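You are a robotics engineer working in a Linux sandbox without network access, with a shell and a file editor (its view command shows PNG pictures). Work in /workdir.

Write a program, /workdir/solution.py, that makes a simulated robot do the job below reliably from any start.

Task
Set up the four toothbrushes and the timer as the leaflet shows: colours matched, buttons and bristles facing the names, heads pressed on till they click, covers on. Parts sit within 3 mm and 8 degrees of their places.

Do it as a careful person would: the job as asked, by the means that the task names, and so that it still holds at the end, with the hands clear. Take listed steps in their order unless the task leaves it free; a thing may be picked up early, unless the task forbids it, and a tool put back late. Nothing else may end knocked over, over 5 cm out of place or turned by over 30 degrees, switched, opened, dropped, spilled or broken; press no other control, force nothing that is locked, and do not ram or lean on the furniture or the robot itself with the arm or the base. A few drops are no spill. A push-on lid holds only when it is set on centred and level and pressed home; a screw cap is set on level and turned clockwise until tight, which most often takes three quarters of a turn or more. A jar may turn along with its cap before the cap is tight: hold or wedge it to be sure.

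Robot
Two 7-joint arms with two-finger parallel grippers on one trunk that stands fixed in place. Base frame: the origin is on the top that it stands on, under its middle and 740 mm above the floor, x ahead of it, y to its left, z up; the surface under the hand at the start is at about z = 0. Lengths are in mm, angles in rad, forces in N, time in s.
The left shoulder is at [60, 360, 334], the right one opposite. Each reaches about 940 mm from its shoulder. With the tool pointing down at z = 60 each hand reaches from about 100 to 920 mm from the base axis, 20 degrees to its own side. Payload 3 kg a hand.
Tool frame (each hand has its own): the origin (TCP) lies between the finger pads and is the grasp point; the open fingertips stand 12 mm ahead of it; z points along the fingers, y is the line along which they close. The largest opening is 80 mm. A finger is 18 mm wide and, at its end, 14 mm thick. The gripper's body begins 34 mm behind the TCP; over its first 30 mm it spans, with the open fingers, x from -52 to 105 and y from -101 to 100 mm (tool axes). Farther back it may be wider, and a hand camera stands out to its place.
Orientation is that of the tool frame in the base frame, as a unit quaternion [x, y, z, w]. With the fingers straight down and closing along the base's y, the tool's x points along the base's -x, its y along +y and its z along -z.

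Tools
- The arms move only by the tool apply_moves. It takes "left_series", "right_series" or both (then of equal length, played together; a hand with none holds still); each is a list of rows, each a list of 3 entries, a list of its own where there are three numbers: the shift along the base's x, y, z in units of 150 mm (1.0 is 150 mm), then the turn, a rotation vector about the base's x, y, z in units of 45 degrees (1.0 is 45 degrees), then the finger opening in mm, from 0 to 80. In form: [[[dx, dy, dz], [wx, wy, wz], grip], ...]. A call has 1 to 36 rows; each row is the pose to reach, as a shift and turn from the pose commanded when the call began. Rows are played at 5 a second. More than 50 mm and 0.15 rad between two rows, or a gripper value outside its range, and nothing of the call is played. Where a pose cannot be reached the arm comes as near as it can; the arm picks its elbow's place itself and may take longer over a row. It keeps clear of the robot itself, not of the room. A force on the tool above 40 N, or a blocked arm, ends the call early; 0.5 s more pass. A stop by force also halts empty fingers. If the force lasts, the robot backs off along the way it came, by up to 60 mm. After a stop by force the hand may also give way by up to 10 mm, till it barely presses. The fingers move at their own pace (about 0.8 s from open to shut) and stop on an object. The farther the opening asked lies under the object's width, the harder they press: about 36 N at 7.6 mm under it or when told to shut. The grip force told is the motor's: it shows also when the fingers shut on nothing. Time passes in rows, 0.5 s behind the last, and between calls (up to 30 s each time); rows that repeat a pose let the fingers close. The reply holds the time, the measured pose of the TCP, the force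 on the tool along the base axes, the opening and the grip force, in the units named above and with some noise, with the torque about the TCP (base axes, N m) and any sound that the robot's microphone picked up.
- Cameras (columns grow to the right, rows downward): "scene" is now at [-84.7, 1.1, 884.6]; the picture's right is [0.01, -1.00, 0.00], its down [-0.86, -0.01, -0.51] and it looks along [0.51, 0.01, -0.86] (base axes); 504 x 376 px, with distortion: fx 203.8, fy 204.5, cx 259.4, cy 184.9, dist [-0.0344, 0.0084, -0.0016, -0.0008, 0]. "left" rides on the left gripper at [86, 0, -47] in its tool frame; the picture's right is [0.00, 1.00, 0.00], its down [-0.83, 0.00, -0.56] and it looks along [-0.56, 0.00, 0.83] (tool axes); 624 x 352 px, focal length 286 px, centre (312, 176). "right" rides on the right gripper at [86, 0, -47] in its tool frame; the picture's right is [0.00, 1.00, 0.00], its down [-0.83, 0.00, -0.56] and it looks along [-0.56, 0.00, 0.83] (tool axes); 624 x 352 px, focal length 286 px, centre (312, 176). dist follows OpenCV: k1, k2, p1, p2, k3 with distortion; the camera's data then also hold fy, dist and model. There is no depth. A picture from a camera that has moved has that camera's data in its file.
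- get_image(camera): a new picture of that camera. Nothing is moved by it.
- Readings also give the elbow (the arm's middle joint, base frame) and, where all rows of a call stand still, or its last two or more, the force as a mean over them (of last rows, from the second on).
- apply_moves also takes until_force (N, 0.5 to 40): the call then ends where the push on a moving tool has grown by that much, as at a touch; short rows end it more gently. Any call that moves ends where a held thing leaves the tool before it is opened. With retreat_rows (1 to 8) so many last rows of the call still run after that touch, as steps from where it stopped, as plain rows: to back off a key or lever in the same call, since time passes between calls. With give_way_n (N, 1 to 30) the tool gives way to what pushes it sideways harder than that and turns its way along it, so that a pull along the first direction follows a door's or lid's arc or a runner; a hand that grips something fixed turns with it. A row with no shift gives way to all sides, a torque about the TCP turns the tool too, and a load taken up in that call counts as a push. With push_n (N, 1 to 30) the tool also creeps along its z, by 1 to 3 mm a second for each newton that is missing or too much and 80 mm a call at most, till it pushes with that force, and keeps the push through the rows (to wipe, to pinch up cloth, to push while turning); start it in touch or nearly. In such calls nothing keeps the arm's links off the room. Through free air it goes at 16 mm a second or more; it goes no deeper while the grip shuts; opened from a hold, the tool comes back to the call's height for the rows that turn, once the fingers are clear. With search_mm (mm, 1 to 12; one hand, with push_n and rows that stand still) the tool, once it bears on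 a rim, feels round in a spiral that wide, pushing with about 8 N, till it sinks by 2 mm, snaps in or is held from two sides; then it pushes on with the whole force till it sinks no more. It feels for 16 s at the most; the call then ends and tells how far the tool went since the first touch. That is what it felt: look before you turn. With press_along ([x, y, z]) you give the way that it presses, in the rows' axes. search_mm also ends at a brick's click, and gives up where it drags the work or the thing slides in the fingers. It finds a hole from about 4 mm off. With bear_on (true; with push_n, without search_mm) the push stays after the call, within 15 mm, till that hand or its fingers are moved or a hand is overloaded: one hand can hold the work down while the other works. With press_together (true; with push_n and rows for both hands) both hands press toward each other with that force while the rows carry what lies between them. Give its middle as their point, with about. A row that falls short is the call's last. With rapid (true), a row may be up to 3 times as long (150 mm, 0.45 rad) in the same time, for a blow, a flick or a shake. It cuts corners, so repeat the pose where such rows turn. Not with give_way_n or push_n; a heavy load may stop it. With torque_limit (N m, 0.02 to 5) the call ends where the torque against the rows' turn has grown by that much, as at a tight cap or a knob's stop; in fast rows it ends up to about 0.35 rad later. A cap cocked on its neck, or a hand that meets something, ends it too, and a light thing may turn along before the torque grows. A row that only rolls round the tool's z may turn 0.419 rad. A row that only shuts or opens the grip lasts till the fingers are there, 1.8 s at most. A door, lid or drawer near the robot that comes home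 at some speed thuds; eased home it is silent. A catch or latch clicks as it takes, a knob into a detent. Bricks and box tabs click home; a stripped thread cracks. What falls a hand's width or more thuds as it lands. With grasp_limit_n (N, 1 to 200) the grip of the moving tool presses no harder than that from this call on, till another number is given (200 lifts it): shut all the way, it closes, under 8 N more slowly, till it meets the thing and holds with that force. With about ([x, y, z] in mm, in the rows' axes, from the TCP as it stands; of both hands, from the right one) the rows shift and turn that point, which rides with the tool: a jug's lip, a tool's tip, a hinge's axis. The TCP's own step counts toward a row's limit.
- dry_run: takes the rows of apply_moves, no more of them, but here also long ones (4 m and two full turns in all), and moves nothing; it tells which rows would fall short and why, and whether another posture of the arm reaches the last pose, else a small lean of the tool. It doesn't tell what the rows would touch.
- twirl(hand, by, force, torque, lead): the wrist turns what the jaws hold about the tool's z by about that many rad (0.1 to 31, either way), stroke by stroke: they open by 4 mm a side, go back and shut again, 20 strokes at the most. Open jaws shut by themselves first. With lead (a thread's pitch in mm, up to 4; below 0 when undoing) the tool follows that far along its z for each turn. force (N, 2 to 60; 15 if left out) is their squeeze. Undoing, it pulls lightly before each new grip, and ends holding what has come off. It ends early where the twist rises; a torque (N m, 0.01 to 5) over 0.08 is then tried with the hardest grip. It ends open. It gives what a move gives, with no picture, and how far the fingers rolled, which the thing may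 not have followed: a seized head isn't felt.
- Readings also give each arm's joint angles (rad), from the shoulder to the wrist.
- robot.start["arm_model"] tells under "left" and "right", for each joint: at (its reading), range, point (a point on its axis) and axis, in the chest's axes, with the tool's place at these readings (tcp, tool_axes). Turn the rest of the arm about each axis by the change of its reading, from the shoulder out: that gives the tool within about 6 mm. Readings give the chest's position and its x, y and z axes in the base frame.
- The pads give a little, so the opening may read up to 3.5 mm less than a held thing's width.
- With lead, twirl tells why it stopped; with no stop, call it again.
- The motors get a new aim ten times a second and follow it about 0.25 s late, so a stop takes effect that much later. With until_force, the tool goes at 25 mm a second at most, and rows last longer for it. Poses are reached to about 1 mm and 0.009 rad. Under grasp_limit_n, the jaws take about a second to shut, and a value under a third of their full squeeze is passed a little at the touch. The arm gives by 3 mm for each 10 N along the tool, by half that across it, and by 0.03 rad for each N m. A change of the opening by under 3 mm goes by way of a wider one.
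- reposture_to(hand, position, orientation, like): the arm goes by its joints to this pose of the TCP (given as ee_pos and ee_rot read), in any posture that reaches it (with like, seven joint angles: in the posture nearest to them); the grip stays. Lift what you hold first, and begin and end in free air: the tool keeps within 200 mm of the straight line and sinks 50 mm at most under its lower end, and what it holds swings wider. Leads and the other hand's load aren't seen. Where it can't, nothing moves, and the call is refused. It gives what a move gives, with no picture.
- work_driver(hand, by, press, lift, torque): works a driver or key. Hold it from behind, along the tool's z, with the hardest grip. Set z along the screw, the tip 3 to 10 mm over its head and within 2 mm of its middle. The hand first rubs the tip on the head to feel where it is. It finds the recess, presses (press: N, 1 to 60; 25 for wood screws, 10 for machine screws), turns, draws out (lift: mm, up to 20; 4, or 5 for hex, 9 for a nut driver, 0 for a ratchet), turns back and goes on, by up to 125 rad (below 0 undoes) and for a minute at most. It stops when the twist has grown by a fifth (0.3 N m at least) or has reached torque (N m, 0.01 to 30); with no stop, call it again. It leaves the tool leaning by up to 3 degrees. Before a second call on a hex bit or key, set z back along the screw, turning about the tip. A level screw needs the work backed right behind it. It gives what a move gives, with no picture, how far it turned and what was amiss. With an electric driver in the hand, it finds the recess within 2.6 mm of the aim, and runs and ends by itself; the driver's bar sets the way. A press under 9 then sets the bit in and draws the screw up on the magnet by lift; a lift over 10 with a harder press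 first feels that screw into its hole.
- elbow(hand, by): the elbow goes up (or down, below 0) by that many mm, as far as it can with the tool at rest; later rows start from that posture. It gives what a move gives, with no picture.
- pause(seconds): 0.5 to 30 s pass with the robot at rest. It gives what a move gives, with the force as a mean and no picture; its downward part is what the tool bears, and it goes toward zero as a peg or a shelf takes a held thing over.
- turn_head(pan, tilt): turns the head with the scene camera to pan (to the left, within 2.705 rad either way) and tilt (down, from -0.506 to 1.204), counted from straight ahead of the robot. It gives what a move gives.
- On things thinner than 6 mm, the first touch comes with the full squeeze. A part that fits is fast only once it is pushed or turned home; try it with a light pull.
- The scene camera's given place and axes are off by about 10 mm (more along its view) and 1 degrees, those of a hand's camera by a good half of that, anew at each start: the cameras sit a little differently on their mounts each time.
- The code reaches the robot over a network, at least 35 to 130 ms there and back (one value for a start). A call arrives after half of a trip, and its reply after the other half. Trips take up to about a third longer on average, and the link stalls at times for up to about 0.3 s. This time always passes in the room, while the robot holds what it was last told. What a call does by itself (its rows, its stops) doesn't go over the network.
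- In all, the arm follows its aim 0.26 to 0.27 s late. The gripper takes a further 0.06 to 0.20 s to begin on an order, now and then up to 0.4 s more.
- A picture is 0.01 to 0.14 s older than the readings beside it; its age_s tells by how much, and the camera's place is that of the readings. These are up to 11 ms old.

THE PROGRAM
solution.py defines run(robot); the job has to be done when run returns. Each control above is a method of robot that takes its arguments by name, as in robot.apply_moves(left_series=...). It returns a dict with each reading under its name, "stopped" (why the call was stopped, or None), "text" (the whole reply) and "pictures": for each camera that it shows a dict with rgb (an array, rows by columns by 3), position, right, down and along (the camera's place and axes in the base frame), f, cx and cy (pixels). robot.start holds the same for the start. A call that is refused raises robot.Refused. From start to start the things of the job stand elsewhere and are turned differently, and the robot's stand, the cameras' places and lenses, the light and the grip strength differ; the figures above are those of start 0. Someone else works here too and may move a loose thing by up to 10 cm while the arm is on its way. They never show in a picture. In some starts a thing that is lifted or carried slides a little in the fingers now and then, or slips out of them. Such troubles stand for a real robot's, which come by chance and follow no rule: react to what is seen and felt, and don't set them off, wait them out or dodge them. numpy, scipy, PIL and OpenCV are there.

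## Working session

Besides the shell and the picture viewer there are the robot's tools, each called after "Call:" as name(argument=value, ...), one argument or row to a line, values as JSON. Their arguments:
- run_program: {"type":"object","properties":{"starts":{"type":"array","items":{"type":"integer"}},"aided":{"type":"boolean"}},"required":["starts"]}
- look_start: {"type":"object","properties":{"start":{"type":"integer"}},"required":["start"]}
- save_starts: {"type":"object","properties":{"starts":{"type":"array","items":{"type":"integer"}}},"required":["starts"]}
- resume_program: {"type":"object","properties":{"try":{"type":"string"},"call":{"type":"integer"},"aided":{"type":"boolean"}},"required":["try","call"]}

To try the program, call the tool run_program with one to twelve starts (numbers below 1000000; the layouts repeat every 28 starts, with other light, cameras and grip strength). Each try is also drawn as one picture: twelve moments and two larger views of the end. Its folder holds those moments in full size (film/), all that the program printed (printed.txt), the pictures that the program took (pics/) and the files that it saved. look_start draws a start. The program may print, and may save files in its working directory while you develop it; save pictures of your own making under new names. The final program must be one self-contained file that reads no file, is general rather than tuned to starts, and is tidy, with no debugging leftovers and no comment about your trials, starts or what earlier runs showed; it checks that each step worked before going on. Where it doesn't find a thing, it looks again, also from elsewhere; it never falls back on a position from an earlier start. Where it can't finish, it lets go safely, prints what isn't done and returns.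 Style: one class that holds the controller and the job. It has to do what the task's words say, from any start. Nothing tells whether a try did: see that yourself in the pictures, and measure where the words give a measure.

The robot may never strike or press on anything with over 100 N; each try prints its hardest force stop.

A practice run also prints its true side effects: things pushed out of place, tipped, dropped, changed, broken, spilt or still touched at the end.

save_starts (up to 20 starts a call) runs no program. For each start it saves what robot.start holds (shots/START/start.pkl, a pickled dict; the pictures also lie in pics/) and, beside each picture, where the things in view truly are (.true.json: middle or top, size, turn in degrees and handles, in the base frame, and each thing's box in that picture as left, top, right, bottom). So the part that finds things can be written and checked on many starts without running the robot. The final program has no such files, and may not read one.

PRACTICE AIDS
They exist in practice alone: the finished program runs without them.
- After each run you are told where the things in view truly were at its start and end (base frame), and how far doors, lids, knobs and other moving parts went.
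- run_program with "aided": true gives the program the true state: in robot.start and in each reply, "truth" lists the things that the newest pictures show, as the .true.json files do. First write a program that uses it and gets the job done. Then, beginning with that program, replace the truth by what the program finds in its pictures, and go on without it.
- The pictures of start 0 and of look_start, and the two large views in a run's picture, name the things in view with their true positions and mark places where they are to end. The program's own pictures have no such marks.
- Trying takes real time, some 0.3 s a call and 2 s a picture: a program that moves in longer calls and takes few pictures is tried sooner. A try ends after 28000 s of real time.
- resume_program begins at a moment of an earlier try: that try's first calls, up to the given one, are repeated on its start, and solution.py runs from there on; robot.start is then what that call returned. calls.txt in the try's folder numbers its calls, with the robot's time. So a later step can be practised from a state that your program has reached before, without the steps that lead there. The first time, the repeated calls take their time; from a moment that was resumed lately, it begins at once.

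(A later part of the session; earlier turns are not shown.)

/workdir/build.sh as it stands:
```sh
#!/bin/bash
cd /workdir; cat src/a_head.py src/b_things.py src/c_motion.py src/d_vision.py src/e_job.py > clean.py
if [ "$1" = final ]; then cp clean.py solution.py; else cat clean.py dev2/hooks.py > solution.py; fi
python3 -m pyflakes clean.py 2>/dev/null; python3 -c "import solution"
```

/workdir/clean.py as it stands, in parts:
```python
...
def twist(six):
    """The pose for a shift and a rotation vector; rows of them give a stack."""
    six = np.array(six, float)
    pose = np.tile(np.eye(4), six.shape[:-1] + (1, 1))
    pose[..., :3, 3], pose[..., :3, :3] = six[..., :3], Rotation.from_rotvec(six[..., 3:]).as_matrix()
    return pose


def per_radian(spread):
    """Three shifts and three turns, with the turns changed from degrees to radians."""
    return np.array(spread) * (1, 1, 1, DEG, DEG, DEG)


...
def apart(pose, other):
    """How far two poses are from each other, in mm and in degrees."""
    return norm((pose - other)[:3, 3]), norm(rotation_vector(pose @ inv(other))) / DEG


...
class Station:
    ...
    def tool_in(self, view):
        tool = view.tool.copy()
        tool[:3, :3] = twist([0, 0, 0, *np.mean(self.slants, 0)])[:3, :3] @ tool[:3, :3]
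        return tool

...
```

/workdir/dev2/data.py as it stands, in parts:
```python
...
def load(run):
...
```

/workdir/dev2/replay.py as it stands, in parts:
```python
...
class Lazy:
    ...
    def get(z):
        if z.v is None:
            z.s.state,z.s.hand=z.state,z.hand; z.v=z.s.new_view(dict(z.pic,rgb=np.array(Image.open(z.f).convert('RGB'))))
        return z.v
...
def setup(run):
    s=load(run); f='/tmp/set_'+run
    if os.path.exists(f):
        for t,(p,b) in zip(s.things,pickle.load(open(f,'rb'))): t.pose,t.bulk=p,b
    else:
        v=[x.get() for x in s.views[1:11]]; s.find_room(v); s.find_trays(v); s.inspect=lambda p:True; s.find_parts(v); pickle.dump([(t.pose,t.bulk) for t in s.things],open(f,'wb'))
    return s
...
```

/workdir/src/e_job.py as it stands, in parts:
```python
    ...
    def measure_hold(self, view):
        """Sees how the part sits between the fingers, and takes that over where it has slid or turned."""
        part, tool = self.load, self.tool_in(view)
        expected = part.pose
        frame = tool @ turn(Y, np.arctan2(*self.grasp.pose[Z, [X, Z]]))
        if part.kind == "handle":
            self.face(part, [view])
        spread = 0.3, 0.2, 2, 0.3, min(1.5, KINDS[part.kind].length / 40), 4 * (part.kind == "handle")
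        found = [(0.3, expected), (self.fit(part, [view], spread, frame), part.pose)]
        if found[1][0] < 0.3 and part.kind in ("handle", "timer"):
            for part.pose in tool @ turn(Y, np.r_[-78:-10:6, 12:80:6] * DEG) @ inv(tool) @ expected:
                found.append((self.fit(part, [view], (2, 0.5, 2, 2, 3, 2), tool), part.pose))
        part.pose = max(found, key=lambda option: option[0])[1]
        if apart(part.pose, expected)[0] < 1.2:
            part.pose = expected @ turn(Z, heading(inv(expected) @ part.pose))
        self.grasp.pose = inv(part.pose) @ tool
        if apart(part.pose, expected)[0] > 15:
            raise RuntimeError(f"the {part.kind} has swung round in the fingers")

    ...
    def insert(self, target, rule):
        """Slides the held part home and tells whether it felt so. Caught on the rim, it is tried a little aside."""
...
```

```bash
cd /workdir && cat > /tmp/t5.py <<'E'
import sys,re; sys.path.insert(0,'/workdir/dev2')
from replay import *
for run,colour,p in [('027_start4014','blue',48),('027_start4020','blue',50),('027_start4020','blue',57),('024_start2024','blue',90)]:
    s=setup(run); v=s.views[p].get(); s.hand=v.hand
    part=[q for q in s.parts if q.kind=='handle' and q.colour==colour][0]
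    l=[l for l in s.log if ' p%d refine'%(p-2) in l][-1]; pose=twist(per_radian(np.array(l.split('[')[1].split(']')[0].split(),float)))
    g=inv(pose)@s.tool_in(s.views[p-1].get()); s.load=part; s.grasp=Record(pose=g); part.pose=e=s.tool_in(v)@inv(g)
    f=s.fit
    def fit(*a):
        r=f(*a); print('%.2f'%r,end=' '); return r
    s.fit=fit
    try: s.measure_hold(v)
    except RuntimeError as x: print(x)
    print(run,p,apart(e,part.pose)); del s,v
E
python3 /tmp/t5.py
```

```text
0.26 0.21 0.18 0.13 0.13 0.21 0.24 0.29 0.26 0.25 0.20 0.28 0.31 0.32 0.33 0.29 0.17 0.14 0.12 0.14 0.13 0.11 0.09 0.11 0.13 the handle has swung round in the fingers
027_start4014 48 (np.float64(24.26444316216621), np.float64(11.409948911649188))
0.42 027_start4020 50 (np.float64(0.0), np.float64(172.19496399002512))
0.50 027_start4020 57 (np.float64(0.0), np.float64(35.75246514280586))
0.20 0.00 0.00 0.06 0.07 0.09 0.11 0.12 0.12 0.15 0.15 0.15 0.20 0.26 0.26 0.21 0.35 0.37 0.17 0.14 0.14 0.11 0.11 0.08 0.06 the handle has swung round in the fingers
024_start2024 90 (np.float64(62.5524092066456), np.float64(31.55885314056104))
```

```bash
cd /workdir && sed -i 's/if found\[1\]\[0\] < 0.3 and part.kind/if found[1][0] < 0.22 and part.kind/' src/e_job.py && sed -n '/def measure_hold/,/def aim/p' src/e_job.py; for r in 4012 4016 4020; do echo; grep -n 'DROP\|!!' runs/027_start$r/log.txt | cut -c1-90 | head -12; done
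```

```text
    def measure_hold(self, view):
        """Sees how the part sits between the fingers, and takes that over where it has slid or turned."""
        part, tool = self.load, self.tool_in(view)
        expected = part.pose
        frame = tool @ turn(Y, np.arctan2(*self.grasp.pose[Z, [X, Z]]))
        if part.kind == "handle":
            self.face(part, [view])
        spread = 0.3, 0.2, 2, 0.3, min(1.5, KINDS[part.kind].length / 40), 4 * (part.kind == "handle")
        found = [(0.3, expected), (self.fit(part, [view], spread, frame), part.pose)]
        if found[1][0] < 0.22 and part.kind in ("handle", "timer"):
            for part.pose in tool @ turn(Y, np.r_[-78:-10:6, 12:80:6] * DEG) @ inv(tool) @ expected:
                found.append((self.fit(part, [view], (2, 0.5, 2, 2, 3, 2), tool), part.pose))
        part.pose = max(found, key=lambda option: option[0])[1]
        if apart(part.pose, expected)[0] < 1.2:
            part.pose = expected @ turn(Z, heading(inv(expected) @ part.pose))
        self.grasp.pose = inv(part.pose) @ tool
        if apart(part.pose, expected)[0] > 15:
            raise RuntimeError(f"the {part.kind} has swung round in the fingers")

    def aim(self, plan):

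105:DROP ring:blue way [353.  248.2 195.6]
107:!! advance a part slipped out of the fingers
114:!! advance the handle is not where it was seen
127:!! advance the fingers did not close well on the ring
132:!! advance the ring is not where it was seen
137:!! advance the ring is not where it was seen
142:!! advance the ring is not where it was seen
149:!! advance the handle is not where it was seen
162:!! advance the ring is not where it was seen
169:!! advance the handle is not where it was seen
182:!! advance the ring is not where it was seen
188:!! advance the fingers did not close well on the ring

49:DROP timer:purple over [261.9  55.2 132.4]
51:!! advance a part slipped out of the fingers
139:DROP ring:pink lift [311.6 257.  134.2]
141:!! advance a part slipped out of the fingers
146:!! advance the ring is not where it was seen
153:!! advance the handle is not where it was seen
166:!! advance the fingers did not close well on the ring
173:!! advance the handle is not where it was seen
186:!! advance the fingers did not close well on the ring
193:!! advance the handle is not where it was seen
206:!! advance the fingers did not close well on the ring
213:!! advance the handle is not where it was seen

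2:!! start_up a tray was not found
100:DROP handle:green low [390.  252.3 141.9]
102:!! advance a part slipped out of the fingers
159:DROP ring:pink low [299.4 259.6  49.8]
161:!! advance a part slipped out of the fingers
167:!! advance the ring is not where it was seen
175:!! advance the handle is not where it was seen
188:!! advance the fingers did not close well on the ring
194:!! advance the ring is not where it was seen
201:!! advance the fingers did not close well on the ring
207:!! advance the ring is not where it was seen
215:!! advance the handle is not where it was seen
```

```bash
cd /workdir && ./build.sh && cat dev2/drops.py >> solution.py; df -h /workdir | tail -1
```

```text
/dev/vda        252G  5.8G   76G   8% /
```

Call:
run_program(
  starts=[4012,4016,4020,4026,4028,4033,4035,4037],
  aided=true,
)

```text
start 4012: the program ran to its end; ended at 1533 s after 1158 calls; force stops 0; side effects: none; picture: runs/028_start4012/film.png
truly, at the start (base frame, mm): stone toothbrush stand middle [221.0, -2.0, 15.0], turned -128.0 degrees; blue toothbrush handle middle [400.0, 307.0, 78.0], turned -90.0 degrees; bristle cover middle [430.0, -67.0, 15.0], turned -174.0 degrees; pink toothbrush handle middle [400.0, 419.0, 78.0], turned -90.0 degrees; bristle cover middle [503.0, -227.0, 15.0], turned 108.0 degrees; green toothbrush handle middle [400.0, 251.0, 78.0], turned -90.0 degrees; bristle cover middle [394.0, -450.0, 15.0], turned -123.0 degrees; orange toothbrush handle middle [400.0, 363.0, 78.0], turned -90.0 degrees; bristle cover middle [502.0, -302.0, 15.0], turned 109.0 degrees; sand timer middle [225.0, -250.0, 47.0], turned -89.0 degrees; brush head middle [355.0, -201.0, 44.0], turned -90.0 degrees; brush head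 middle [355.0, -257.0, 44.0], turned -90.0 degrees; brush head middle [355.0, -313.0, 44.0], turned -90.0 degrees; brush head middle [355.0, -369.0, 44.0], turned -90.0 degrees; toothbrush leaflet middle [619.0, 93.0, 133.0], turned -87.0 degrees; cotton bud box middle [685.0, -415.0, 20.0], turned -96.0 degrees
truly, at the end (base frame, mm): stone toothbrush stand middle [221.0, -2.0, 15.0], turned -128.0 degrees; blue toothbrush handle middle [297.0, 80.0, 82.0], turned -128.0 degrees; blue marker ring middle [297.0, 80.0, 130.0], turned -145.0 degrees; bristle cover middle [191.0, -51.0, 201.0], turned -128.0 degrees; pink toothbrush handle middle [263.0, 36.0, 82.0], turned -127.0 degrees; pink marker ring middle [263.0, 36.0, 130.0], turned -52.0 degrees; bristle cover middle [158.0, -95.0, 201.0], turned -128.0 degrees; green toothbrush handle middle [194.0, -53.0, 82.0], turned -128.0 degrees; green marker ring middle [194.0, -53.0, 130.0], turned -143.0 degrees; bristle cover middle [294.0, 82.0, 201.0], turned -127.0 degrees; orange toothbrush handle middle [161.0, -97.0, 82.0], turned -127.0 degrees; orange marker ring middle [160.0, -98.0, 130.0], turned -97.0 degrees; bristle cover middle [261.0, 37.0, 201.0], turned -128.0 degrees; sand timer middle [228.0, -8.0, 55.0], turned -66.0 degrees; brush head middle [295.0, 81.0, 174.0], turned -128.0 degrees; brush head middle [262.0, 37.0, 174.0], turned -127.0 degrees
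truly, parts that move: baby oil bottle flip lid turns from 0 (shut) to 150 (open) degrees: -0 at the start, -0 to -0 on the way, -0 at the end
Trouble: a part slipped out of the fingers
Trouble: the hand did not get to its place
Trouble: a part slipped out of the fingers
Trouble: a part slipped out of the fingers
real 1949

start 4016: the program ran to its end; ended at 1461 s after 1078 calls; force stops 0; side effects: none; picture: runs/028_start4016/film.png
truly, at the start (base frame, mm): stone toothbrush stand middle [262.0, 44.0, 15.0], turned 1.0 degrees; blue toothbrush handle middle [399.0, 318.0, 78.0], turned -87.0 degrees; bristle cover middle [492.0, -455.0, 15.0], turned 16.0 degrees; pink toothbrush handle middle [392.0, 430.0, 78.0], turned -87.0 degrees; bristle cover middle [188.0, -85.0, 15.0], turned -108.0 degrees; green toothbrush handle middle [402.0, 262.0, 78.0], turned -87.0 degrees; bristle cover middle [375.0, -449.0, 15.0], turned 113.0 degrees; orange toothbrush handle middle [396.0, 374.0, 78.0], turned -87.0 degrees; bristle cover middle [318.0, -150.0, 15.0], turned 52.0 degrees; sand timer middle [508.0, -305.0, 47.0], turned 89.0 degrees; brush head middle [355.0, -201.0, 44.0], turned -90.0 degrees; brush head middle [355.0, -257.0, 44.0], turned -90.0 degrees; brush head middle [355.0, -313.0, 44.0], turned -90.0 degrees; brush head middle [355.0, -369.0, 44.0], turned -90.0 degrees; toothbrush leaflet middle [590.0, 27.0, 133.0], turned -92.0 degrees; baby oil bottle flip lid middle [675.0, 595.0, 147.0], turned to -0.0 degrees (shut 0.0, open 150.0)
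truly, at the end (base frame, mm): stone toothbrush stand middle [262.0, 44.0, 15.0], turned 1.0 degrees; blue toothbrush handle middle [150.0, 53.0, 82.0], turned 2.0 degrees; blue marker ring middle [150.0, 53.0, 130.0], turned -135.0 degrees; bristle cover middle [150.0, 50.0, 201.0], turned -180.0 degrees; pink toothbrush handle middle [206.0, 54.0, 82.0], turned 0.0 degrees; pink marker ring middle [206.0, 54.0, 130.0], turned -110.0 degrees; bristle cover middle [205.0, 50.0, 201.0], turned -179.0 degrees; green toothbrush handle middle [318.0, 54.0, 82.0], turned 1.0 degrees; green marker ring middle [317.0, 54.0, 130.0], turned 122.0 degrees; bristle cover middle [318.0, 51.0, 201.0], turned -180.0 degrees; orange toothbrush handle middle [374.0, 55.0, 82.0], turned 1.0 degrees; orange marker ring middle [375.0, 55.0, 130.0], turned -44.0 degrees; bristle cover middle [375.0, 52.0, 201.0], turned 0.0 degrees; sand timer middle [262.0, 54.0, 55.0], turned 151.0 degrees; brush head middle [150.0, 51.0, 174.0], turned 0.0 degrees; brush head middle [206.0, 52.0, 174.0], turned 0.0 degrees
truly, parts that move: baby oil bottle flip lid turns from 0 (shut) to 150 (open) degrees: -0 at the start, -0 to -0 on the way, -0 at the end
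Trouble: a part slipped out of the fingers
Trouble: a part slipped out of the fingers
Trouble: a part slipped out of the fingers
real 1837

start 4020: the program ran to its end; ended at 1372 s after 1069 calls; force stops 0; side effects: none; picture: runs/028_start4020/film.png
truly, at the start (base frame, mm): stone toothbrush stand middle [301.0, 68.0, 15.0], turned 149.0 degrees; blue toothbrush handle middle [395.0, 308.0, 78.0], turned -94.0 degrees; bristle cover middle [225.0, -291.0, 15.0], turned 166.0 degrees; pink toothbrush handle middle [403.0, 420.0, 78.0], turned -94.0 degrees; bristle cover middle [268.0, -490.0, 15.0], turned 177.0 degrees; green toothbrush handle middle [391.0, 253.0, 78.0], turned -94.0 degrees; green marker ring middle [313.0, 427.0, 14.0], turned -94.0 degrees; bristle cover middle [403.0, -85.0, 15.0], turned 161.0 degrees; orange toothbrush handle middle [399.0, 364.0, 78.0], turned -94.0 degrees; orange marker ring middle [305.0, 315.0, 14.0], turned -94.0 degrees; bristle cover middle [212.0, -194.0, 15.0], turned -66.0 degrees; sand timer middle [292.0, -116.0, 47.0], turned -120.0 degrees; brush head middle [371.0, -209.0, 44.0], turned -90.0 degrees; brush head middle [371.0, -265.0, 44.0], turned -90.0 degrees; brush head middle [371.0, -321.0, 44.0], turned -90.0 degrees; brush head middle [371.0, -377.0, 44.0], turned -90.0 degrees
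truly, at the end (base frame, mm): stone toothbrush stand middle [301.0, 68.0, 15.0], turned 149.0 degrees; blue toothbrush handle middle [391.0, 2.0, 82.0], turned 149.0 degrees; blue marker ring middle [391.0, 2.0, 130.0], turned 44.0 degrees; bristle cover middle [346.0, 33.0, 201.0], turned 149.0 degrees; pink toothbrush handle middle [344.0, 31.0, 82.0], turned 149.0 degrees; pink marker ring middle [344.0, 30.0, 130.0], turned -106.0 degrees; bristle cover middle [249.0, 93.0, 201.0], turned 149.0 degrees; green toothbrush handle middle [247.0, 89.0, 82.0], turned 149.0 degrees; green marker ring middle [247.0, 89.0, 130.0], turned 164.0 degrees; bristle cover middle [201.0, 119.0, 201.0], turned -31.0 degrees; orange toothbrush handle middle [199.0, 117.0, 82.0], turned 149.0 degrees; orange marker ring middle [199.0, 117.0, 130.0], turned -138.0 degrees; bristle cover middle [393.0, 5.0, 201.0], turned -31.0 degrees; sand timer middle [295.0, 60.0, 55.0], turned -106.0 degrees; brush head middle [392.0, 3.0, 174.0], turned 149.0 degrees; brush head middle [201.0, 119.0, 174.0], turned 149.0 degrees
Trouble: a part slipped out of the fingers
Trouble: a part slipped out of the fingers
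Trouble: a part slipped out of the fingers
real 1668

start 4026: the program ran to its end; ended at 1266 s after 754 calls; force stops 0; side effects: none; picture: runs/028_start4026/film.png
truly, at the start (base frame, mm): stone toothbrush stand middle [206.0, 121.0, 15.0], turned -170.0 degrees; blue toothbrush handle middle [350.0, 307.0, 78.0], turned -90.0 degrees; bristle cover middle [364.0, -189.0, 19.0], turned 131.0 degrees; pink toothbrush handle middle [350.0, 419.0, 78.0], turned -90.0 degrees; bristle cover middle [272.0, -147.0, 15.0], turned 48.0 degrees; green toothbrush handle middle [350.0, 251.0, 78.0], turned -90.0 degrees; bristle cover middle [442.0, -304.0, 15.0], turned 39.0 degrees; orange toothbrush handle middle [350.0, 363.0, 78.0], turned -90.0 degrees; bristle cover middle [389.0, -321.0, 19.0], turned -99.0 degrees; sand timer middle [259.0, -465.0, 47.0], turned 131.0 degrees; brush head middle [305.0, -201.0, 44.0], turned -90.0 degrees; brush head middle [305.0, -257.0, 44.0], turned -90.0 degrees; brush head middle [305.0, -313.0, 44.0], turned -90.0 degrees; brush head middle [305.0, -369.0, 44.0], turned -90.0 degrees; toothbrush leaflet middle [536.0, -22.0, 133.0], turned -91.0 degrees; baby oil bottle flip lid middle [625.0, 595.0, 147.0], turned to -0.0 degrees (shut 0.0, open 150.0)
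truly, at the end (base frame, mm): stone toothbrush stand middle [206.0, 121.0, 15.0], turned -170.0 degrees; blue toothbrush handle middle [319.0, 131.0, 82.0], turned -169.0 degrees; blue marker ring middle [226.0, 352.0, 8.0], turned -61.0 degrees; bristle cover middle [364.0, -189.0, 19.0], turned 131.0 degrees; pink toothbrush handle middle [262.0, 121.0, 82.0], turned 130.0 degrees; pink marker ring middle [260.0, 251.0, 14.0], turned -90.0 degrees; bristle cover middle [272.0, -147.0, 15.0], turned 48.0 degrees; green toothbrush handle middle [374.0, 162.0, 17.0], turned 41.0 degrees; green marker ring middle [233.0, 441.0, 8.0], turned -107.0 degrees; bristle cover middle [442.0, -304.0, 15.0], turned 39.0 degrees; orange toothbrush handle middle [350.0, 363.0, 78.0], turned -90.0 degrees; orange marker ring middle [260.0, 307.0, 14.0], turned -90.0 degrees; bristle cover middle [389.0, -321.0, 19.0], turned -99.0 degrees; sand timer middle [207.0, 111.0, 55.0], turned 126.0 degrees; brush head middle [305.0, -201.0, 44.0], turned -90.0 degrees; brush head middle [305.0, -257.0, 44.0], turned -90.0 degrees
truly, parts that move: baby oil bottle flip lid turns from 0 (shut) to 150 (open) degrees: -0 at the start, -0 to -0 on the way, -0 at the end
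Trouble: a part slipped out of the fingers
Trouble: the handle is not where it was seen
Trouble: a part slipped out of the fingers
Trouble: the handle cannot be reached
Trouble: the handle cannot be reached
Trouble: the handle cannot be reached
Trouble: the handle cannot be reached
Trouble: the handle cannot be reached
Trouble: the handle cannot be reached
Trouble: the handle cannot be reached
Trouble: the handle cannot be reached
Trouble: the handle cannot be reached
Not done: the handle at the green place
Not done: the handle at the orange place
Not done: the ring at the blue place
Not done: the ring at the pink place
Not done: the ring at the green place
Not done: the ring at the orange place
Not done: the head at the blue place
Not done: the head at the pink place
Not done: the head at the green place
Not done: the head at the orange place
Not done: the cover at the blue place
Not done: the cover at the pink place
Not done: the cover at the green place
Not done: the cover at the orange place
real 1291

start 4028: the program ran to its end; ended at 1496 s after 1128 calls; force stops 0; side effects: none; picture: runs/028_start4028/film.png
truly, at the start (base frame, mm): stone toothbrush stand middle [275.0, -25.0, 15.0], turned -90.0 degrees; blue toothbrush handle middle [360.0, 261.0, 78.0], turned -90.0 degrees; blue marker ring middle [271.0, 317.0, 14.0], turned -90.0 degrees; bristle cover middle [366.0, -432.0, 19.0], turned 176.0 degrees; pink toothbrush handle middle [361.0, 373.0, 78.0], turned -90.0 degrees; pink marker ring middle [270.0, 205.0, 14.0], turned -90.0 degrees; bristle cover middle [307.0, -498.0, 15.0], turned 84.0 degrees; green toothbrush handle middle [360.0, 205.0, 78.0], turned -90.0 degrees; green marker ring middle [271.0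, 373.0, 14.0], turned -90.0 degrees; bristle cover middle [163.0, -172.0, 15.0], turned 174.0 degrees; orange toothbrush handle middle [361.0, 317.0, 78.0], turned -90.0 degrees; orange marker ring middle [270.0, 261.0, 14.0], turned -90.0 degrees; bristle cover middle [428.0, -415.0, 15.0], turned 136.0 degrees; sand timer middle [378.0, 1.0, 47.0], turned -18.0 degrees; brush head middle [295.0, -246.0, 44.0], turned -93.0 degrees; brush head middle [291.0, -302.0, 44.0], turned -93.0 degrees
truly, at the end (base frame, mm): stone toothbrush stand middle [275.0, -25.0, 15.0], turned -90.0 degrees; blue toothbrush handle middle [285.0, 87.0, 82.0], turned -90.0 degrees; blue marker ring middle [285.0, 87.0, 130.0], turned -119.0 degrees; bristle cover middle [282.0, -137.0, 201.0], turned -90.0 degrees; pink toothbrush handle middle [285.0, 31.0, 82.0], turned -91.0 degrees; pink marker ring middle [285.0, 31.0, 130.0], turned -105.0 degrees; bristle cover middle [282.0, 31.0, 201.0], turned -90.0 degrees; green toothbrush handle middle [285.0, -81.0, 82.0], turned -90.0 degrees; green marker ring middle [285.0, -82.0, 130.0], turned -30.0 degrees; bristle cover middle [282.0, -81.0, 201.0], turned -90.0 degrees; orange toothbrush handle middle [285.0, -137.0, 82.0], turned -90.0 degrees; orange marker ring middle [284.0, -137.0, 130.0], turned 91.0 degrees; bristle cover middle [282.0, 87.0, 201.0], turned -90.0 degrees; sand timer middle [285.0, -25.0, 55.0], turned -18.0 degrees; brush head middle [283.0, 31.0, 174.0], turned -90.0 degrees; brush head middle [283.0, 87.0, 174.0], turned -90.0 degrees
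Trouble: a part slipped out of the fingers
Trouble: a part slipped out of the fingers
Trouble: a part slipped out of the fingers
real 1818

start 4033: the program ran to its end; ended at 1560 s after 1191 calls; force stops 0; side effects: none; picture: runs/028_start4033/film.png
truly, at the start (base frame, mm): stone toothbrush stand middle [232.0, -63.0, 15.0], turned -53.0 degrees; blue toothbrush handle middle [359.0, 209.0, 78.0], turned -87.0 degrees; bristle cover middle [279.0, -473.0, 19.0], turned 179.0 degrees; pink toothbrush handle middle [353.0, 321.0, 78.0], turned -87.0 degrees; bristle cover middle [393.0, -330.0, 19.0], turned -59.0 degrees; green toothbrush handle middle [362.0, 153.0, 78.0], turned -87.0 degrees; green marker ring middle [263.0, 316.0, 14.0], turned -87.0 degrees; orange toothbrush handle middle [356.0, 265.0, 78.0], turned -87.0 degrees; orange marker ring middle [269.0, 205.0, 14.0], turned -87.0 degrees; bristle cover middle [190.0, -281.0, 15.0], turned 67.0 degrees; sand timer middle [261.0, -324.0, 21.0], turned -116.0 degrees; brush head middle [321.0, -311.0, 44.0], turned -90.0 degrees; brush head middle [321.0, -367.0, 44.0], turned -90.0 degrees; brush head middle [322.0, -423.0, 44.0], turned -90.0 degrees; brush head middle [322.0, -479.0, 44.0], turned -90.0 degrees; baby oil bottle flip lid middle [625.0, 495.0, 147.0], turned to -0.0 degrees (shut 0.0, open 150.0)
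truly, at the end (base frame, mm): stone toothbrush stand middle [232.0, -63.0, 15.0], turned -53.0 degrees; blue toothbrush handle middle [173.0, 33.0, 82.0], turned -53.0 degrees; blue marker ring middle [173.0, 33.0, 130.0], turned -98.0 degrees; bristle cover middle [204.0, -14.0, 201.0], turned 127.0 degrees; pink toothbrush handle middle [207.0, -12.0, 82.0], turned -53.0 degrees; pink marker ring middle [206.0, -12.0, 130.0], turned -84.0 degrees; bristle cover middle [170.0, 30.0, 201.0], turned -53.0 degrees; green toothbrush handle middle [274.0, -102.0, 82.0], turned -53.0 degrees; green marker ring middle [274.0, -102.0, 130.0], turned -68.0 degrees; bristle cover middle [272.0, -104.0, 201.0], turned -53.0 degrees; orange toothbrush handle middle [307.0, -146.0, 82.0], turned -53.0 degrees; orange marker ring middle [308.0, -146.0, 130.0], turned 97.0 degrees; bristle cover middle [304.0, -148.0, 201.0], turned 127.0 degrees; sand timer middle [239.0, -56.0, 55.0], turned 134.0 degrees; brush head middle [272.0, -103.0, 174.0], turned -53.0 degrees; brush head middle [305.0, -147.0, 174.0], turned -54.0 degrees
truly, parts that move: baby oil bottle flip lid turns from 0 (shut) to 150 (open) degrees: -0 at the start, -0 to -0 on the way, -0 at the end
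Trouble: a part slipped out of the fingers
Trouble: a part slipped out of the fingers
Trouble: a part slipped out of the fingers
real 1921

start 4035: the program ran to its end; ended at 1549 s after 1145 calls; force stops 0; side effects: none; picture: runs/028_start4035/film.png
truly, at the start (base frame, mm): stone toothbrush stand middle [227.0, -48.0, 15.0], turned 48.0 degrees; blue toothbrush handle middle [402.0, 221.0, 78.0], turned -91.0 degrees; blue marker ring middle [313.0, 279.0, 14.0], turned -91.0 degrees; bristle cover middle [201.0, -371.0, 15.0], turned -127.0 degrees; pink toothbrush handle middle [404.0, 333.0, 78.0], turned -91.0 degrees; pink marker ring middle [311.0, 167.0, 14.0], turned -91.0 degrees; bristle cover middle [423.0, -93.0, 15.0], turned -63.0 degrees; green toothbrush handle middle [401.0, 165.0, 78.0], turned -91.0 degrees; green marker ring middle [314.0, 335.0, 14.0], turned -91.0 degrees; bristle cover middle [401.0, -467.0, 19.0], turned -50.0 degrees; orange toothbrush handle middle [403.0, 277.0, 78.0], turned -91.0 degrees; orange marker ring middle [312.0, 223.0, 14.0], turned -91.0 degrees; bristle cover middle [498.0, -356.0, 15.0], turned -31.0 degrees; brush head middle [355.0, -301.0, 44.0], turned -90.0 degrees; brush head middle [355.0, -357.0, 44.0], turned -90.0 degrees; brush head middle [355.0, -413.0, 44.0], turned -90.0 degrees
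truly, at the end (base frame, mm): stone toothbrush stand middle [227.0, -48.0, 15.0], turned 48.0 degrees; blue toothbrush handle middle [143.0, -124.0, 82.0], turned 48.0 degrees; blue marker ring middle [143.0, -124.0, 130.0], turned -41.0 degrees; bristle cover middle [298.0, 39.0, 201.0], turned -133.0 degrees; pink toothbrush handle middle [181.0, -82.0, 82.0], turned 47.0 degrees; pink marker ring middle [181.0, -82.0, 130.0], turned 78.0 degrees; bristle cover middle [145.0, -126.0, 201.0], turned -132.0 degrees; green toothbrush handle middle [257.0, 0.0, 82.0], turned 48.0 degrees; green marker ring middle [257.0, 1.0, 130.0], turned -132.0 degrees; bristle cover middle [184.0, -85.0, 201.0], turned 48.0 degrees; orange toothbrush handle middle [294.0, 41.0, 82.0], turned 47.0 degrees; orange marker ring middle [295.0, 42.0, 130.0], turned -118.0 degrees; bristle cover middle [259.0, -2.0, 201.0], turned 47.0 degrees; sand timer middle [219.0, -42.0, 55.0], turned -98.0 degrees; brush head middle [144.0, -125.0, 174.0], turned 48.0 degrees; brush head middle [296.0, 40.0, 174.0], turned 48.0 degrees
Trouble: a part slipped out of the fingers
Trouble: a part slipped out of the fingers
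Trouble: a part slipped out of the fingers
real 1882

start 4037: the program ran to its end; ended at 1781 s after 1211 calls; force stops 0; side effects: none; picture: runs/028_start4037/film.png
truly, at the start (base frame, mm): stone toothbrush stand middle [232.0, 42.0, 15.0], turned 44.0 degrees; blue toothbrush handle middle [348.0, 323.0, 78.0], turned -88.0 degrees; bristle cover middle [364.0, -445.0, 15.0], turned -128.0 degrees; pink toothbrush handle middle [345.0, 435.0, 78.0], turned -88.0 degrees; bristle cover middle [109.0, -137.0, 15.0], turned -172.0 degrees; green toothbrush handle middle [349.0, 267.0, 78.0], turned -88.0 degrees; bristle cover middle [266.0, -359.0, 19.0], turned -144.0 degrees; orange toothbrush handle middle [346.0, 379.0, 78.0], turned -88.0 degrees; bristle cover middle [181.0, -137.0, 15.0], turned -83.0 degrees; brush head middle [308.0, -200.0, 44.0], turned -90.0 degrees; brush head middle [309.0, -256.0, 44.0], turned -90.0 degrees; brush head middle [309.0, -312.0, 44.0], turned -90.0 degrees; brush head middle [309.0, -368.0, 44.0], turned -90.0 degrees; baby oil bottle flip lid middle [625.0, 595.0, 147.0], turned to -0.0 degrees (shut 0.0, open 150.0); cotton bud box middle [635.0, -415.0, 20.0], turned -96.0 degrees; face cream jar lid middle [635.0, 515.0, 42.0], turned -100.0 degrees
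truly, at the end (base frame, mm): stone toothbrush stand middle [232.0, 42.0, 15.0], turned 44.0 degrees; blue toothbrush handle middle [144.0, -29.0, 82.0], turned 44.0 degrees; blue marker ring middle [144.0, -29.0, 130.0], turned -16.0 degrees; bristle cover middle [364.0, -445.0, 15.0], turned -128.0 degrees; pink toothbrush handle middle [184.0, 10.0, 82.0], turned 51.0 degrees; pink marker ring middle [185.0, 10.0, 130.0], turned -80.0 degrees; bristle cover middle [291.0, -90.0, 15.0], turned -150.0 degrees; green toothbrush handle middle [265.0, 88.0, 82.0], turned 43.0 degrees; green marker ring middle [265.0, 88.0, 130.0], turned -122.0 degrees; bristle cover middle [266.0, -359.0, 19.0], turned -144.0 degrees; orange toothbrush handle middle [305.0, 127.0, 82.0], turned 40.0 degrees; orange marker ring middle [305.0, 128.0, 130.0], turned 172.0 degrees; bristle cover middle [181.0, -137.0, 15.0], turned -83.0 degrees; sand timer middle [224.0, 49.0, 55.0], turned -145.0 degrees; brush head middle [145.0, -30.0, 174.0], turned 44.0 degrees; brush head middle [186.0, 9.0, 174.0], turned 55.0 degrees
truly, parts that move: baby oil bottle flip lid turns from 0 (shut) to 150 (open) degrees: -0 at the start, -0 to -0 on the way, -0 at the end
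Trouble: a part slipped out of the fingers
Trouble: a part slipped out of the fingers
Trouble: a part slipped out of the fingers
Trouble: the head met something above its place
Trouble: the head met something above its place
Trouble: the head met something above its place
Trouble: the head met something above its place
Trouble: the head met something above its place
Trouble: the head met something above its place
Trouble: the head met something above its place
Trouble: the head met something above its place
Trouble: the head met something above its place
Not done: the head at the pink place
Not done: the head at the green place
Not done: the head at the orange place
Not done: the cover at the blue place
Not done: the cover at the pink place
Not done: the cover at the green place
Not done: the cover at the orange place
real 2368
```

```bash
cd /workdir; grep -n 'DROP\|!!' runs/028_start4037/log.txt | cut -c1-90 | head -8; n=$(grep -n 'DROP head' runs/028_start4037/log.txt | head -1 | cut -d: -f1); W=190 ./lg 028_start4037 $((n-8)) $((n+30))
```

```text
55:DROP timer:purple low [ 175.7 -388.9  111.3]
57:!! advance a part slipped out of the fingers
99:DROP handle:green way [321.5 224.1 250.1]
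101:!! advance a part slipped out of the fingers
211:DROP head:white over [184.6  10.3 241.8]
214:!! advance a part slipped out of the fingers
231:!! advance the head met something above its place
237:!! advance the head met something above its place
STEP head pink #749 t=1065
  plan ('left', 'pink', (3.6), '[0 0 70 0 0 -90]') head 2.1s
  #759 p144 refine head:white T sup 0.55 [311.0 -255.7 4.0 0 0 -88.7] moved 0.2 TRUE d[-0.   0.2 -0. ] yaw -90
  #762 p145 refine head:white T sup 0.50 [311.0 -256.0 4.0 0 0 -88.2] moved 0.3 TRUE d[ 0.  -0.1  0. ] yaw -90
  #780 p147 hold sup 0.47 fit [0.4 -0.5 0.2 -0.4 -0.2 0] used 0 0 open 11.8 TRUE d[-0.3  0.5 -0. ] yaw 44.0 tilt 1
  aim sup 0.58 moved [0. 0.] [184.9 10.3 134.0 0 0 44.3]
  #784 p148 hold sup 0.44 fit [0.5 -1.7 -1.5 -1.4 -0.4 0] used 2.4 1.5 open 11.8 TRUE d[-0.4 -0.5 -1.9] yaw 44.0
  aim sup 0.64 moved [-0.1 -0.1] [184.8 10.2 134.0 0 0 44.3]
DROP head:white over [184.6  10.3 241.8]
  #785 pause stopped False heard snap z [184.6, 10.3, 241.7] F [-0.3, 0.3, -0.4] open 0
  #785 slip 0, 2.452, -0.002, 1.939, 0] | right_elbow: [-217.2, -360.7, 511.4] | chest position: [-0.1, 0, 334.0] | chest axes: [[1.0, 0, 0], [0, 1.0, 0], [0, 0, 1.0]] | head pan, tilt: [-0.
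!! advance a part slipped out of the fingers
  #833 p162 refine head:white T sup 0.39 [184.7 10.1 136.9 0 0 -101.7] moved 0.3 TRUE d[ -4.3   2.5 -11.1] yaw 45.0 tilt 1
  #833 p162 refine head:white T sup 0.35 [600 -377.8 0 0 0 -88.9] moved 2.4 TRUE d[ 411.  -385.8 -148. ] yaw 45.0 tilt 1
  #833 p162 refine head:white T sup 0.37 [199.7 432.2 10.3 92.9 6.6 1.9] moved 82.1 TRUE d[  16.2  384.5 -181.9] yaw 45.0 tilt 1
  #833 p162 refine head:white T sup 0.39 [635.4 -451.2 0 0 0 -101.8] moved 1.1 TRUE d[ 446.4 -458.8 -148. ] yaw 45.0 tilt 1
  #833 p162 refine head:white T sup 0.26 [353.7 387.0 12.7 55.8 87.2 -100.1] moved 81.1 TRUE d[ 159.8  339.7 -171.6] yaw 45.0 tilt 1
  #833 p162 refine head:white T sup 0.21 [286.3 115.9 30 0 0 -8.1] moved 2.1 TRUE d[  99.   105.9 -118. ] yaw 45.0 tilt 1
  #833 p162 refine head:white T sup 0.49 [600.7 -452.2 6.4 -81.6 36.3 40.6] moved 78.0 TRUE d[ 455.2 -381.3 -164.1] yaw 44.0
  find head:white False [600.7 -452.2 6.4 -81.6 36.3 40.6] 0.14
  #844 p165 refine head:white T sup 0.29 [608.4 -372.5 5.6 85.3 -39.1 29.6] moved 1.8 TRUE d[297.  -44.4 -41.5] yaw -90
STEP head pink #844 t=1242
  plan ('left', 'pink', (5.0), '[0 0 70 0 0 -90]') head 1.7s
  #855 p166 refine head:white T sup 0.51 [311.4 -311.7 4.0 0 0 -89.2] moved 0.3 TRUE d[ 0.4  0.3 -0. ] yaw -90
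  #858 p167 refine head:white T sup 0.51 [311.4 -311.7 4.0 0 0 -88.9] moved 0.1 TRUE d[ 0.4  0.2 -0. ] yaw -90
  #876 p169 hold sup 0.45 fit [0.2 -0.7 0.1 -0.6 -0.1 0] used 0 0 open 11.2 TRUE d[-1.   0.  96.2] yaw 45.0 tilt 1
  aim sup 0.59 moved [0. 0.] [184.9 10.2 134.0 0 0 44.3]
  #877 row 8 c z [185.4, 9.8, 288.2] F [0, 0.8, 0.5] open 11.2
!! advance the head met something above its place
STEP head pink #893 t=1322
  plan ('left', 'pink', (0.5), '[0 0.4 69.7 0 0.1 -90]') head 0.0s
  #897 p175 hold sup 0.46 fit [-0.2 -1.0 0.3 -0.8 0.2 0] used 0 0 open 11.2 TRUE d[  0.    0.9 107.8] yaw 45.0 tilt 1
  aim sup 0.58 moved [0.1 0. ] [184.9 10.3 134.0 0 0 44.3]
  #898 row 9 c heard snap z [185.4, 10.5, 283.2] F [0.4, -0.4, -0.7] open 11.2
!! advance the head met something above its place
STEP head pink #914 t=1351
  plan ('left', None, (1.2), '[0 0.4 69.7 0 0.1 -90]') head 1.3s
  #918 p181 hold sup 0.47 fit [0.1 -1.3 -0.2 -1.1 -0.1 0] used 1.3 1.1 open 11.2 TRUE d[-0.1  0.4 -0.5] yaw 60
  aim sup 0.47 moved [ 1.2 -0.5] [380 0 0 0 0 60]
```

```bash
cd /workdir && n=$(grep -n 'did not get' runs/028_start4012/log.txt | head -1 | cut -d: -f1); W=190 ./lg 028_start4012 $((n-10)) $((n+12))
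```

```text
DROP ring:blue way [351.4 247.1 193.7]
  #349 slip , 0.002, 2.45, 0, 1.939, 0.002] | right_elbow: [-214.5, -360.4, 514.2] | chest position: [0.1, -0.1, 333.9] | chest axes: [[1.0, 0, 0], [0, 1.0, 0], [0, 0, 1.0]] | head pan, tilt
!! advance a part slipped out of the fingers
  #396 p74 refine ring:blue T sup 0.52 [297.6 80.5 117.5 0 0 -127.7] moved 0 TRUE d[ -12.4 -169.5  107.5] yaw -90
  #396 p74 refine ring:blue T sup 0.85 [351.6 248.0 4.0 0 0 0] moved 0.4 TRUE d[0.6 0.  0. ] yaw -92.0
  find ring:blue True [351.6 248.0 4.0 0 0 0] 0.84
STEP ring blue #396 t=536
  plan ('left', 'blue', (6.4), '[0 0 14.0 0 0 135.0]') ring 3.5s
  #405 p75 refine ring:blue T sup 0.72 [351.6 248.0 4.0 0 0 0] moved 0.1 TRUE d[0.6 0.  0. ] yaw -92.0
  #406 row 3 the arm was blocked (arm near the robot's body); the command z [349.2, 247.1, 79.4] F [-0.4, -0.7, -0.1] open 31.2
!! advance the hand did not get to its place
STEP ring blue #442 t=619
  plan ('left', 'blue', (6.5), '[0 0 14.0 0 0 -120]') ring 4.6s
  #450 p86 refine ring:blue T sup 0.72 [351.6 248.1 4.0 0 0 0] moved 0.1 TRUE d[0.6 0.1 0. ] yaw -92.0
  #456 p87 refine ring:blue T sup 0.73 [351.7 248.2 4.0 0 0 0] moved 0.1 TRUE d[0.7 0.2 0. ] yaw -92.0
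  #473 p89 hold sup 0.46 fit [-0.1 -0.3 0 0 0 0] used 0 0 open 20.2 TRUE d[ 1.1 -0.6 -0.3] yaw -145.0
  aim sup 0.58 moved [ 0.2 -0.2] [297.6 80.4 126.0 0 0 -52.7]
  #478 p90 hold sup 0.42 fit [-0.1 -0.3 0 0 0 0] used 0 0 open 20.2 TRUE d[ 1.1 -0.3 -0.1] yaw -145.0
  aim sup 0.59 moved [-0.3  0.2] [297.3 80.6 126.0 0 0 -52.7]
  #484 row 9 c z [295.1, 79.5, 139.7] F [0.8, -0.5, 1.6] open 20.2
  insert True calls 6 click False err [0.1 -1.4 0.2 0.5 0.1 0]
  #491 p92 refine ring:blue T sup 0.61 [298.1 80 126.0 0 0 -52.7] moved 1.0 TRUE d[ 0.1  0.  -0. ] yaw -145.0
STEP ring pink #491 t=682
```

```bash
cd /workdir && cat runs/02[5-8]*/log.txt | grep -o 'heard [a-zA-Z, ]* z' | sort | uniq -c; grep -h -B3 -A3 'heard snap' runs/025_start3024/log.txt | cut -c1-60,150-260 | head -20; python3 - <<'E'
import pickle
start,rec=pickle.load(open('/workdir/runs/028_start4037/rec.pkl','rb'))
for n in (785,877,898):
    print(n,[l for l in rec[n-1][2]['text'].split('\n') if 'heard' in l or 'stopped' in l])
for n in range(780,900):
    t=rec[n-1][2].get('truth') or []
    if rec[n-1][0]=='get_image': print(n,[x['centre'][2] for x in t if x['name']=='brush head' and abs(x['centre'][0]-186)<6],end='; ')
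E
```

```text
    548 heard None z
    121 heard snap z
  #520 p90 hold sup 0.60 fit [0.3 0.2 -0.5 -0.1 -0.1 -0.0] u
  aim sup 0.47 moved [0.1 0.1] [172.8 72.2 134.0 0.0 0.0 13.
  #526 apply_moves stopped stopped in row 14 (right hand): t2] F [-1.5, 0.1, -1.9] open 11.5
  #527 apply_moves stopped stopped in row 8 (right hand): th6] F [-1.0, -1.0, 0.7] open 11.4
  insert True calls 7 click True err [1.2 1.0 0.5 0.0 -0.3 0
  #534 p92 refine head:white T sup 0.64 [173.1 70.9 134.0 0.
STEP head pink #534 t=721
--
  #568 p97 hold sup 0.54 fit [0.1 0.2 -0.9 -0.0 0.1 0.0] use
  aim sup 0.63 moved [0.1 0. ] [227.6 85.1 134.0 0.0 0.0 13.
  #574 apply_moves stopped stopped in row 14 (right hand): t2] F [0.8, -0.4, 0.0] open 11.5
  #575 apply_moves stopped stopped in row 7 (right hand): th8] F [0.0, 0.2, 1.4] open 11.5
  insert True calls 7 click True err [0.4 0.5 0.2 -0.2 0.0 -
  #582 p99 refine head:white T sup 0.67 [227.3 84.7 134.0 0.
STEP head green #582 t=774
--
  #626 p106 hold sup 0.62 fit [-0.1 -0.1 0.4 -0.1 0.2 0.0] u
  aim sup 0.65 moved [ 0. -0.] [335.9 110.5 134.0 0.0 0.0 13
  #632 apply_moves stopped stopped in row 15 (right hand): t.0] F [-0.8, 0.4, 0.0] open 11.6
  #633 apply_moves stopped stopped in row 8 (right hand): th.8] F [0.3, 0.1, 0.3] open 11.6
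785 []
877 ["stopped in row 8 (left hand): the force on the tool changed by as much as was asked; the commanded pose now lies on the row's line, as far along as the tool got"]
898 ['heard: snap', "stopped in row 9 (left hand): the force on the tool changed by as much as was asked; the commanded pose now lies on the row's line, as far along as the tool got"]
780 [284.0]; 784 [212.0]; 791 [188.0]; 794 [188.0]; 797 [188.0]; 800 [188.0]; 803 [188.0]; 809 [188.0]; 812 [188.0]; 815 [188.0]; 818 [188.0]; 821 [188.0]; 824 [188.0]; 827 [188.0]; 830 [188.0]; 833 [188.0]; 838 [188.0]; 841 [188.0]; 844 [188.0]; 855 [188.0]; 858 [188.0]; 870 [188.0]; 876 [188.0]; 881 [176.0]; 884 [176.0]; 887 [176.0]; 890 [176.0]; 893 [176.0]; 897 [176.0]; 
```

```bash
cd /workdir && n=$(grep -n 'DROP' runs/028_start4026/log.txt | head -1 | cut -d: -f1); W=170 ./lg 028_start4026 $((n-1)) $((n+48)) | grep -v 'aim sup'
```

```text
  #187 p34 refine handle:pink T sup 0.68 [349.9 418.9 4.0 0 0 -89.5] moved 0.1 TRUE d[-0.1 -0.1  0. ] yaw -90
DROP handle:pink way [347.5 260.5 299.4]
  #201 slip 0, 2.449, 0, 1.941, -0.002] | right_elbow: [-215.1, -359.9, 512.9] | chest position: [0, -0.1, 334.0] | chest axes: [[1.0, 0, 0], [0, 1.0, 0], [0, 0, 1.0]] | 
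!! advance a part slipped out of the fingers
  #254 p49 refine handle:pink T sup 0.07 [257.9 123.0 10 0 0 -98.9] moved 5.1 TRUE d[-61.1  -8.    2. ] yaw -169.0
  #254 p49 refine handle:pink T sup 0.20 [637.0 588.2 0 0 0 56.2] moved 5.8 TRUE d[287.  225.2  -4. ] yaw -90
  #254 p49 refine handle:pink T sup 0.63 [278.9 391.1 15.4 88.7 7.5 10.4] moved 12.0 TRUE d[  5.5 -30.4  -0.1] yaw -168.0 tilt 90
  #254 p49 refine handle:pink T sup 0.25 [638.9 638.9 9.3 8.8 -15.6 68.7] moved 9.2 TRUE d[279.6 256.6   2.1] yaw -90
  find handle:pink False [278.9 391.1 15.4 88.7 7.5 10.4] 0.59
  #254 p49 refine ring:blue T sup 0.84 [225.6 351.0 4.0 0 0 0] moved 1.5 TRUE d[-0.4 -0.   0. ] yaw -61.0 tilt 180
  find ring:blue True [225.6 351.0 4.0 0 0 0] 0.80
  #254 p49 refine ring:green T sup 0.81 [232.1 439.9 4.0 0 0 0] moved 1.8 TRUE d[ 0.1 -0.1  0. ] yaw -107.0
  find ring:green True [232.1 439.9 4.0 0 0 0] 0.78
  #270 p52 refine handle:pink T sup 0.76 [302.1 276.9 17.4 13.8 -121.7 -121.8] moved 0 TRUE d[-0.8  0.4  0.3] yaw -168.0 tilt 90
STEP handle pink #270 t=417
  plan ('left', 'pink', (24.1), '[-2.3 8.7 113.0 -54.3 41.7 94.1]') handle 1.3s
  #277 p53 refine handle:pink T sup 0.67 [302.1 277.9 17.4 13.8 -121.7 -121.9] moved 1.0 TRUE d[-0.8  1.3  0.3] yaw -168.0 tilt 90
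  #281 p54 refine handle:pink T sup 0.66 [302.1 277.8 17.4 13.8 -121.7 -121.9] moved 0.1 TRUE d[-0.7  1.3  0.3] yaw -168.0 tilt 90
  #298 p56 hold sup 0.73 fit [0.7 -1.6 -2.5 -0.8 -0.4 0.1] used 3.1 0.9 open 23.4 TRUE d[ 0.3 -0.1 -0.3] yaw 129.0 tilt 1
  #302 p57 hold sup 0.61 fit [0.2 0 -0.1 0 -0.1 -0.1] used 0 0.1 open 23.4 TRUE d[-0.4 -0.1 -0.3] yaw 130
  #308 row 17 z [266.8, 111.3, 122.4] F [0.9, 1.0, 0.4] open 23.4
  insert True calls 6 click False err [-0.2 0.7 -0.6 -0.1 0.1 0]
  #315 p59 refine handle:pink T sup 0.62 [262.1 120.9 8.0 0 0 -171.1] moved 0.7 TRUE d[ 0.1 -0.1 -0. ] yaw 130
STEP handle green #315 t=474
  plan ('left', 'green', (5.4), '[0 0 113.0 -31.3 18.1 116.8]') handle 0.8s
  #320 p60 refine handle:green T sup 0.26 [353.6 250.8 4.0 0 0 -88.9] moved 3.8 TRUE d[-2.4 21.8  0. ] yaw -85.0 tilt 20
!! advance the handle is not where it was seen
  #373 p74 refine handle:green T sup 0.07 [153.2 95.2 6.4 0 0 164.3] moved 5.1 TRUE d[-108.8  -25.8   -1.6] yaw 130
  #373 p74 refine handle:green T sup 0.16 [349.8 244.8 4.0 0 0 -29.2] moved 6.4 TRUE d[-6.2 15.8  0. ] yaw -85.0 tilt 20
  #373 p74 refine handle:green T sup 0.16 [350 244.4 4.0 0 0 -27.3] moved 4.1 TRUE d[-6.  15.4  0. ] yaw -85.0 tilt 20
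  #373 p74 refine handle:green T sup 0.14 [365.1 293.4 16.9 58.2 97.2 -118.1] moved 147.7 TRUE d[-15.7  -5.2 -56.5] yaw -85.0 tilt 20
  #373 p74 refine handle:green T sup 0.65 [349.6 253.1 8.6 11.4 18.2 -83.8] moved 5.6 TRUE d[0.3 0.2 0.3] yaw -85.0 tilt 20
  find handle:green False [349.6 253.1 8.6 11.4 18.2 -83.8] 0.59
  #387 p77 refine handle:green T sup 0.60 [349.5 253.3 8.6 11.5 18.3 -82.6] moved 0.2 TRUE d[0.4 0.2 0.3] yaw -85.0 tilt 20
STEP handle green #387 t=599
  plan ('left', 'green', (5.1), '[0 0 113.0 -35.2 14.6 131.2]') handle 0.8s
  #392 p78 refine handle:green T sup 0.72 [349.0 253.2 8.6 11.4 18.3 -81.8] moved 0.6 TRUE d[0.2 0.2 0.3] yaw -85.0 tilt 20
  #397 p79 refine handle:green T sup 0.69 [348.7 253.0 8.6 11.3 18.4 -81.4] moved 0.3 TRUE d[0.1 0.1 0.3] yaw -85.0 tilt 20
  #410 row 8 the held thing left the tool; the commanded pose is now the  z [360.5, 217.0, 217.6] F [-0.8, 0.2, -1.4] open 0
  #410 slip ] | chest axes: [[1.0, 0, 0], [0, 1.0, 0], [0, 0, 1.0]] | head pan, tilt: [-0.122, 1.166] | stopped in row 8 the held thing left the tool; the commanded pose 
!! advance a part slipped out of the fingers
  #463 p94 refine handle:green T sup 0.08 [154.3 103.8 1.1 0 0 163.9] moved 3.1 TRUE d[-107.7  -17.2   -6.9] yaw 130
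  #463 p94 refine handle:green T sup 0.14 [356.6 223.4 4.0 0 0 -1.1] moved 1.4 TRUE d[-17.4  61.4  61. ] yaw 41.0 tilt 99
  #463 p94 refine handle:green T sup 0.74 [355.9 232.7 29.4 76.0 69.3 -41.0] moved 7.6 TRUE d[-0.3 -0.  -0.1] yaw 41.0 tilt 99
  #463 p94 refine handle:green T sup 0.20 [361.1 183.6 137.2 -137.8 82.4 17.9] moved 143.4 TRUE d[-14.6  49.8  51.8] yaw 41.0 tilt 99
  find handle:green False [355.9 232.7 29.4 76.0 69.3 -41.0] 0.65
  #481 p97 refine handle:green T sup 0.61 [355.7 232.2 28.7 74.9 70.2 -42.1] moved 0.1 TRUE d[-0.3 -0.6 -0.3] yaw 41.0 tilt 99
STEP handle green #481 t=754
```

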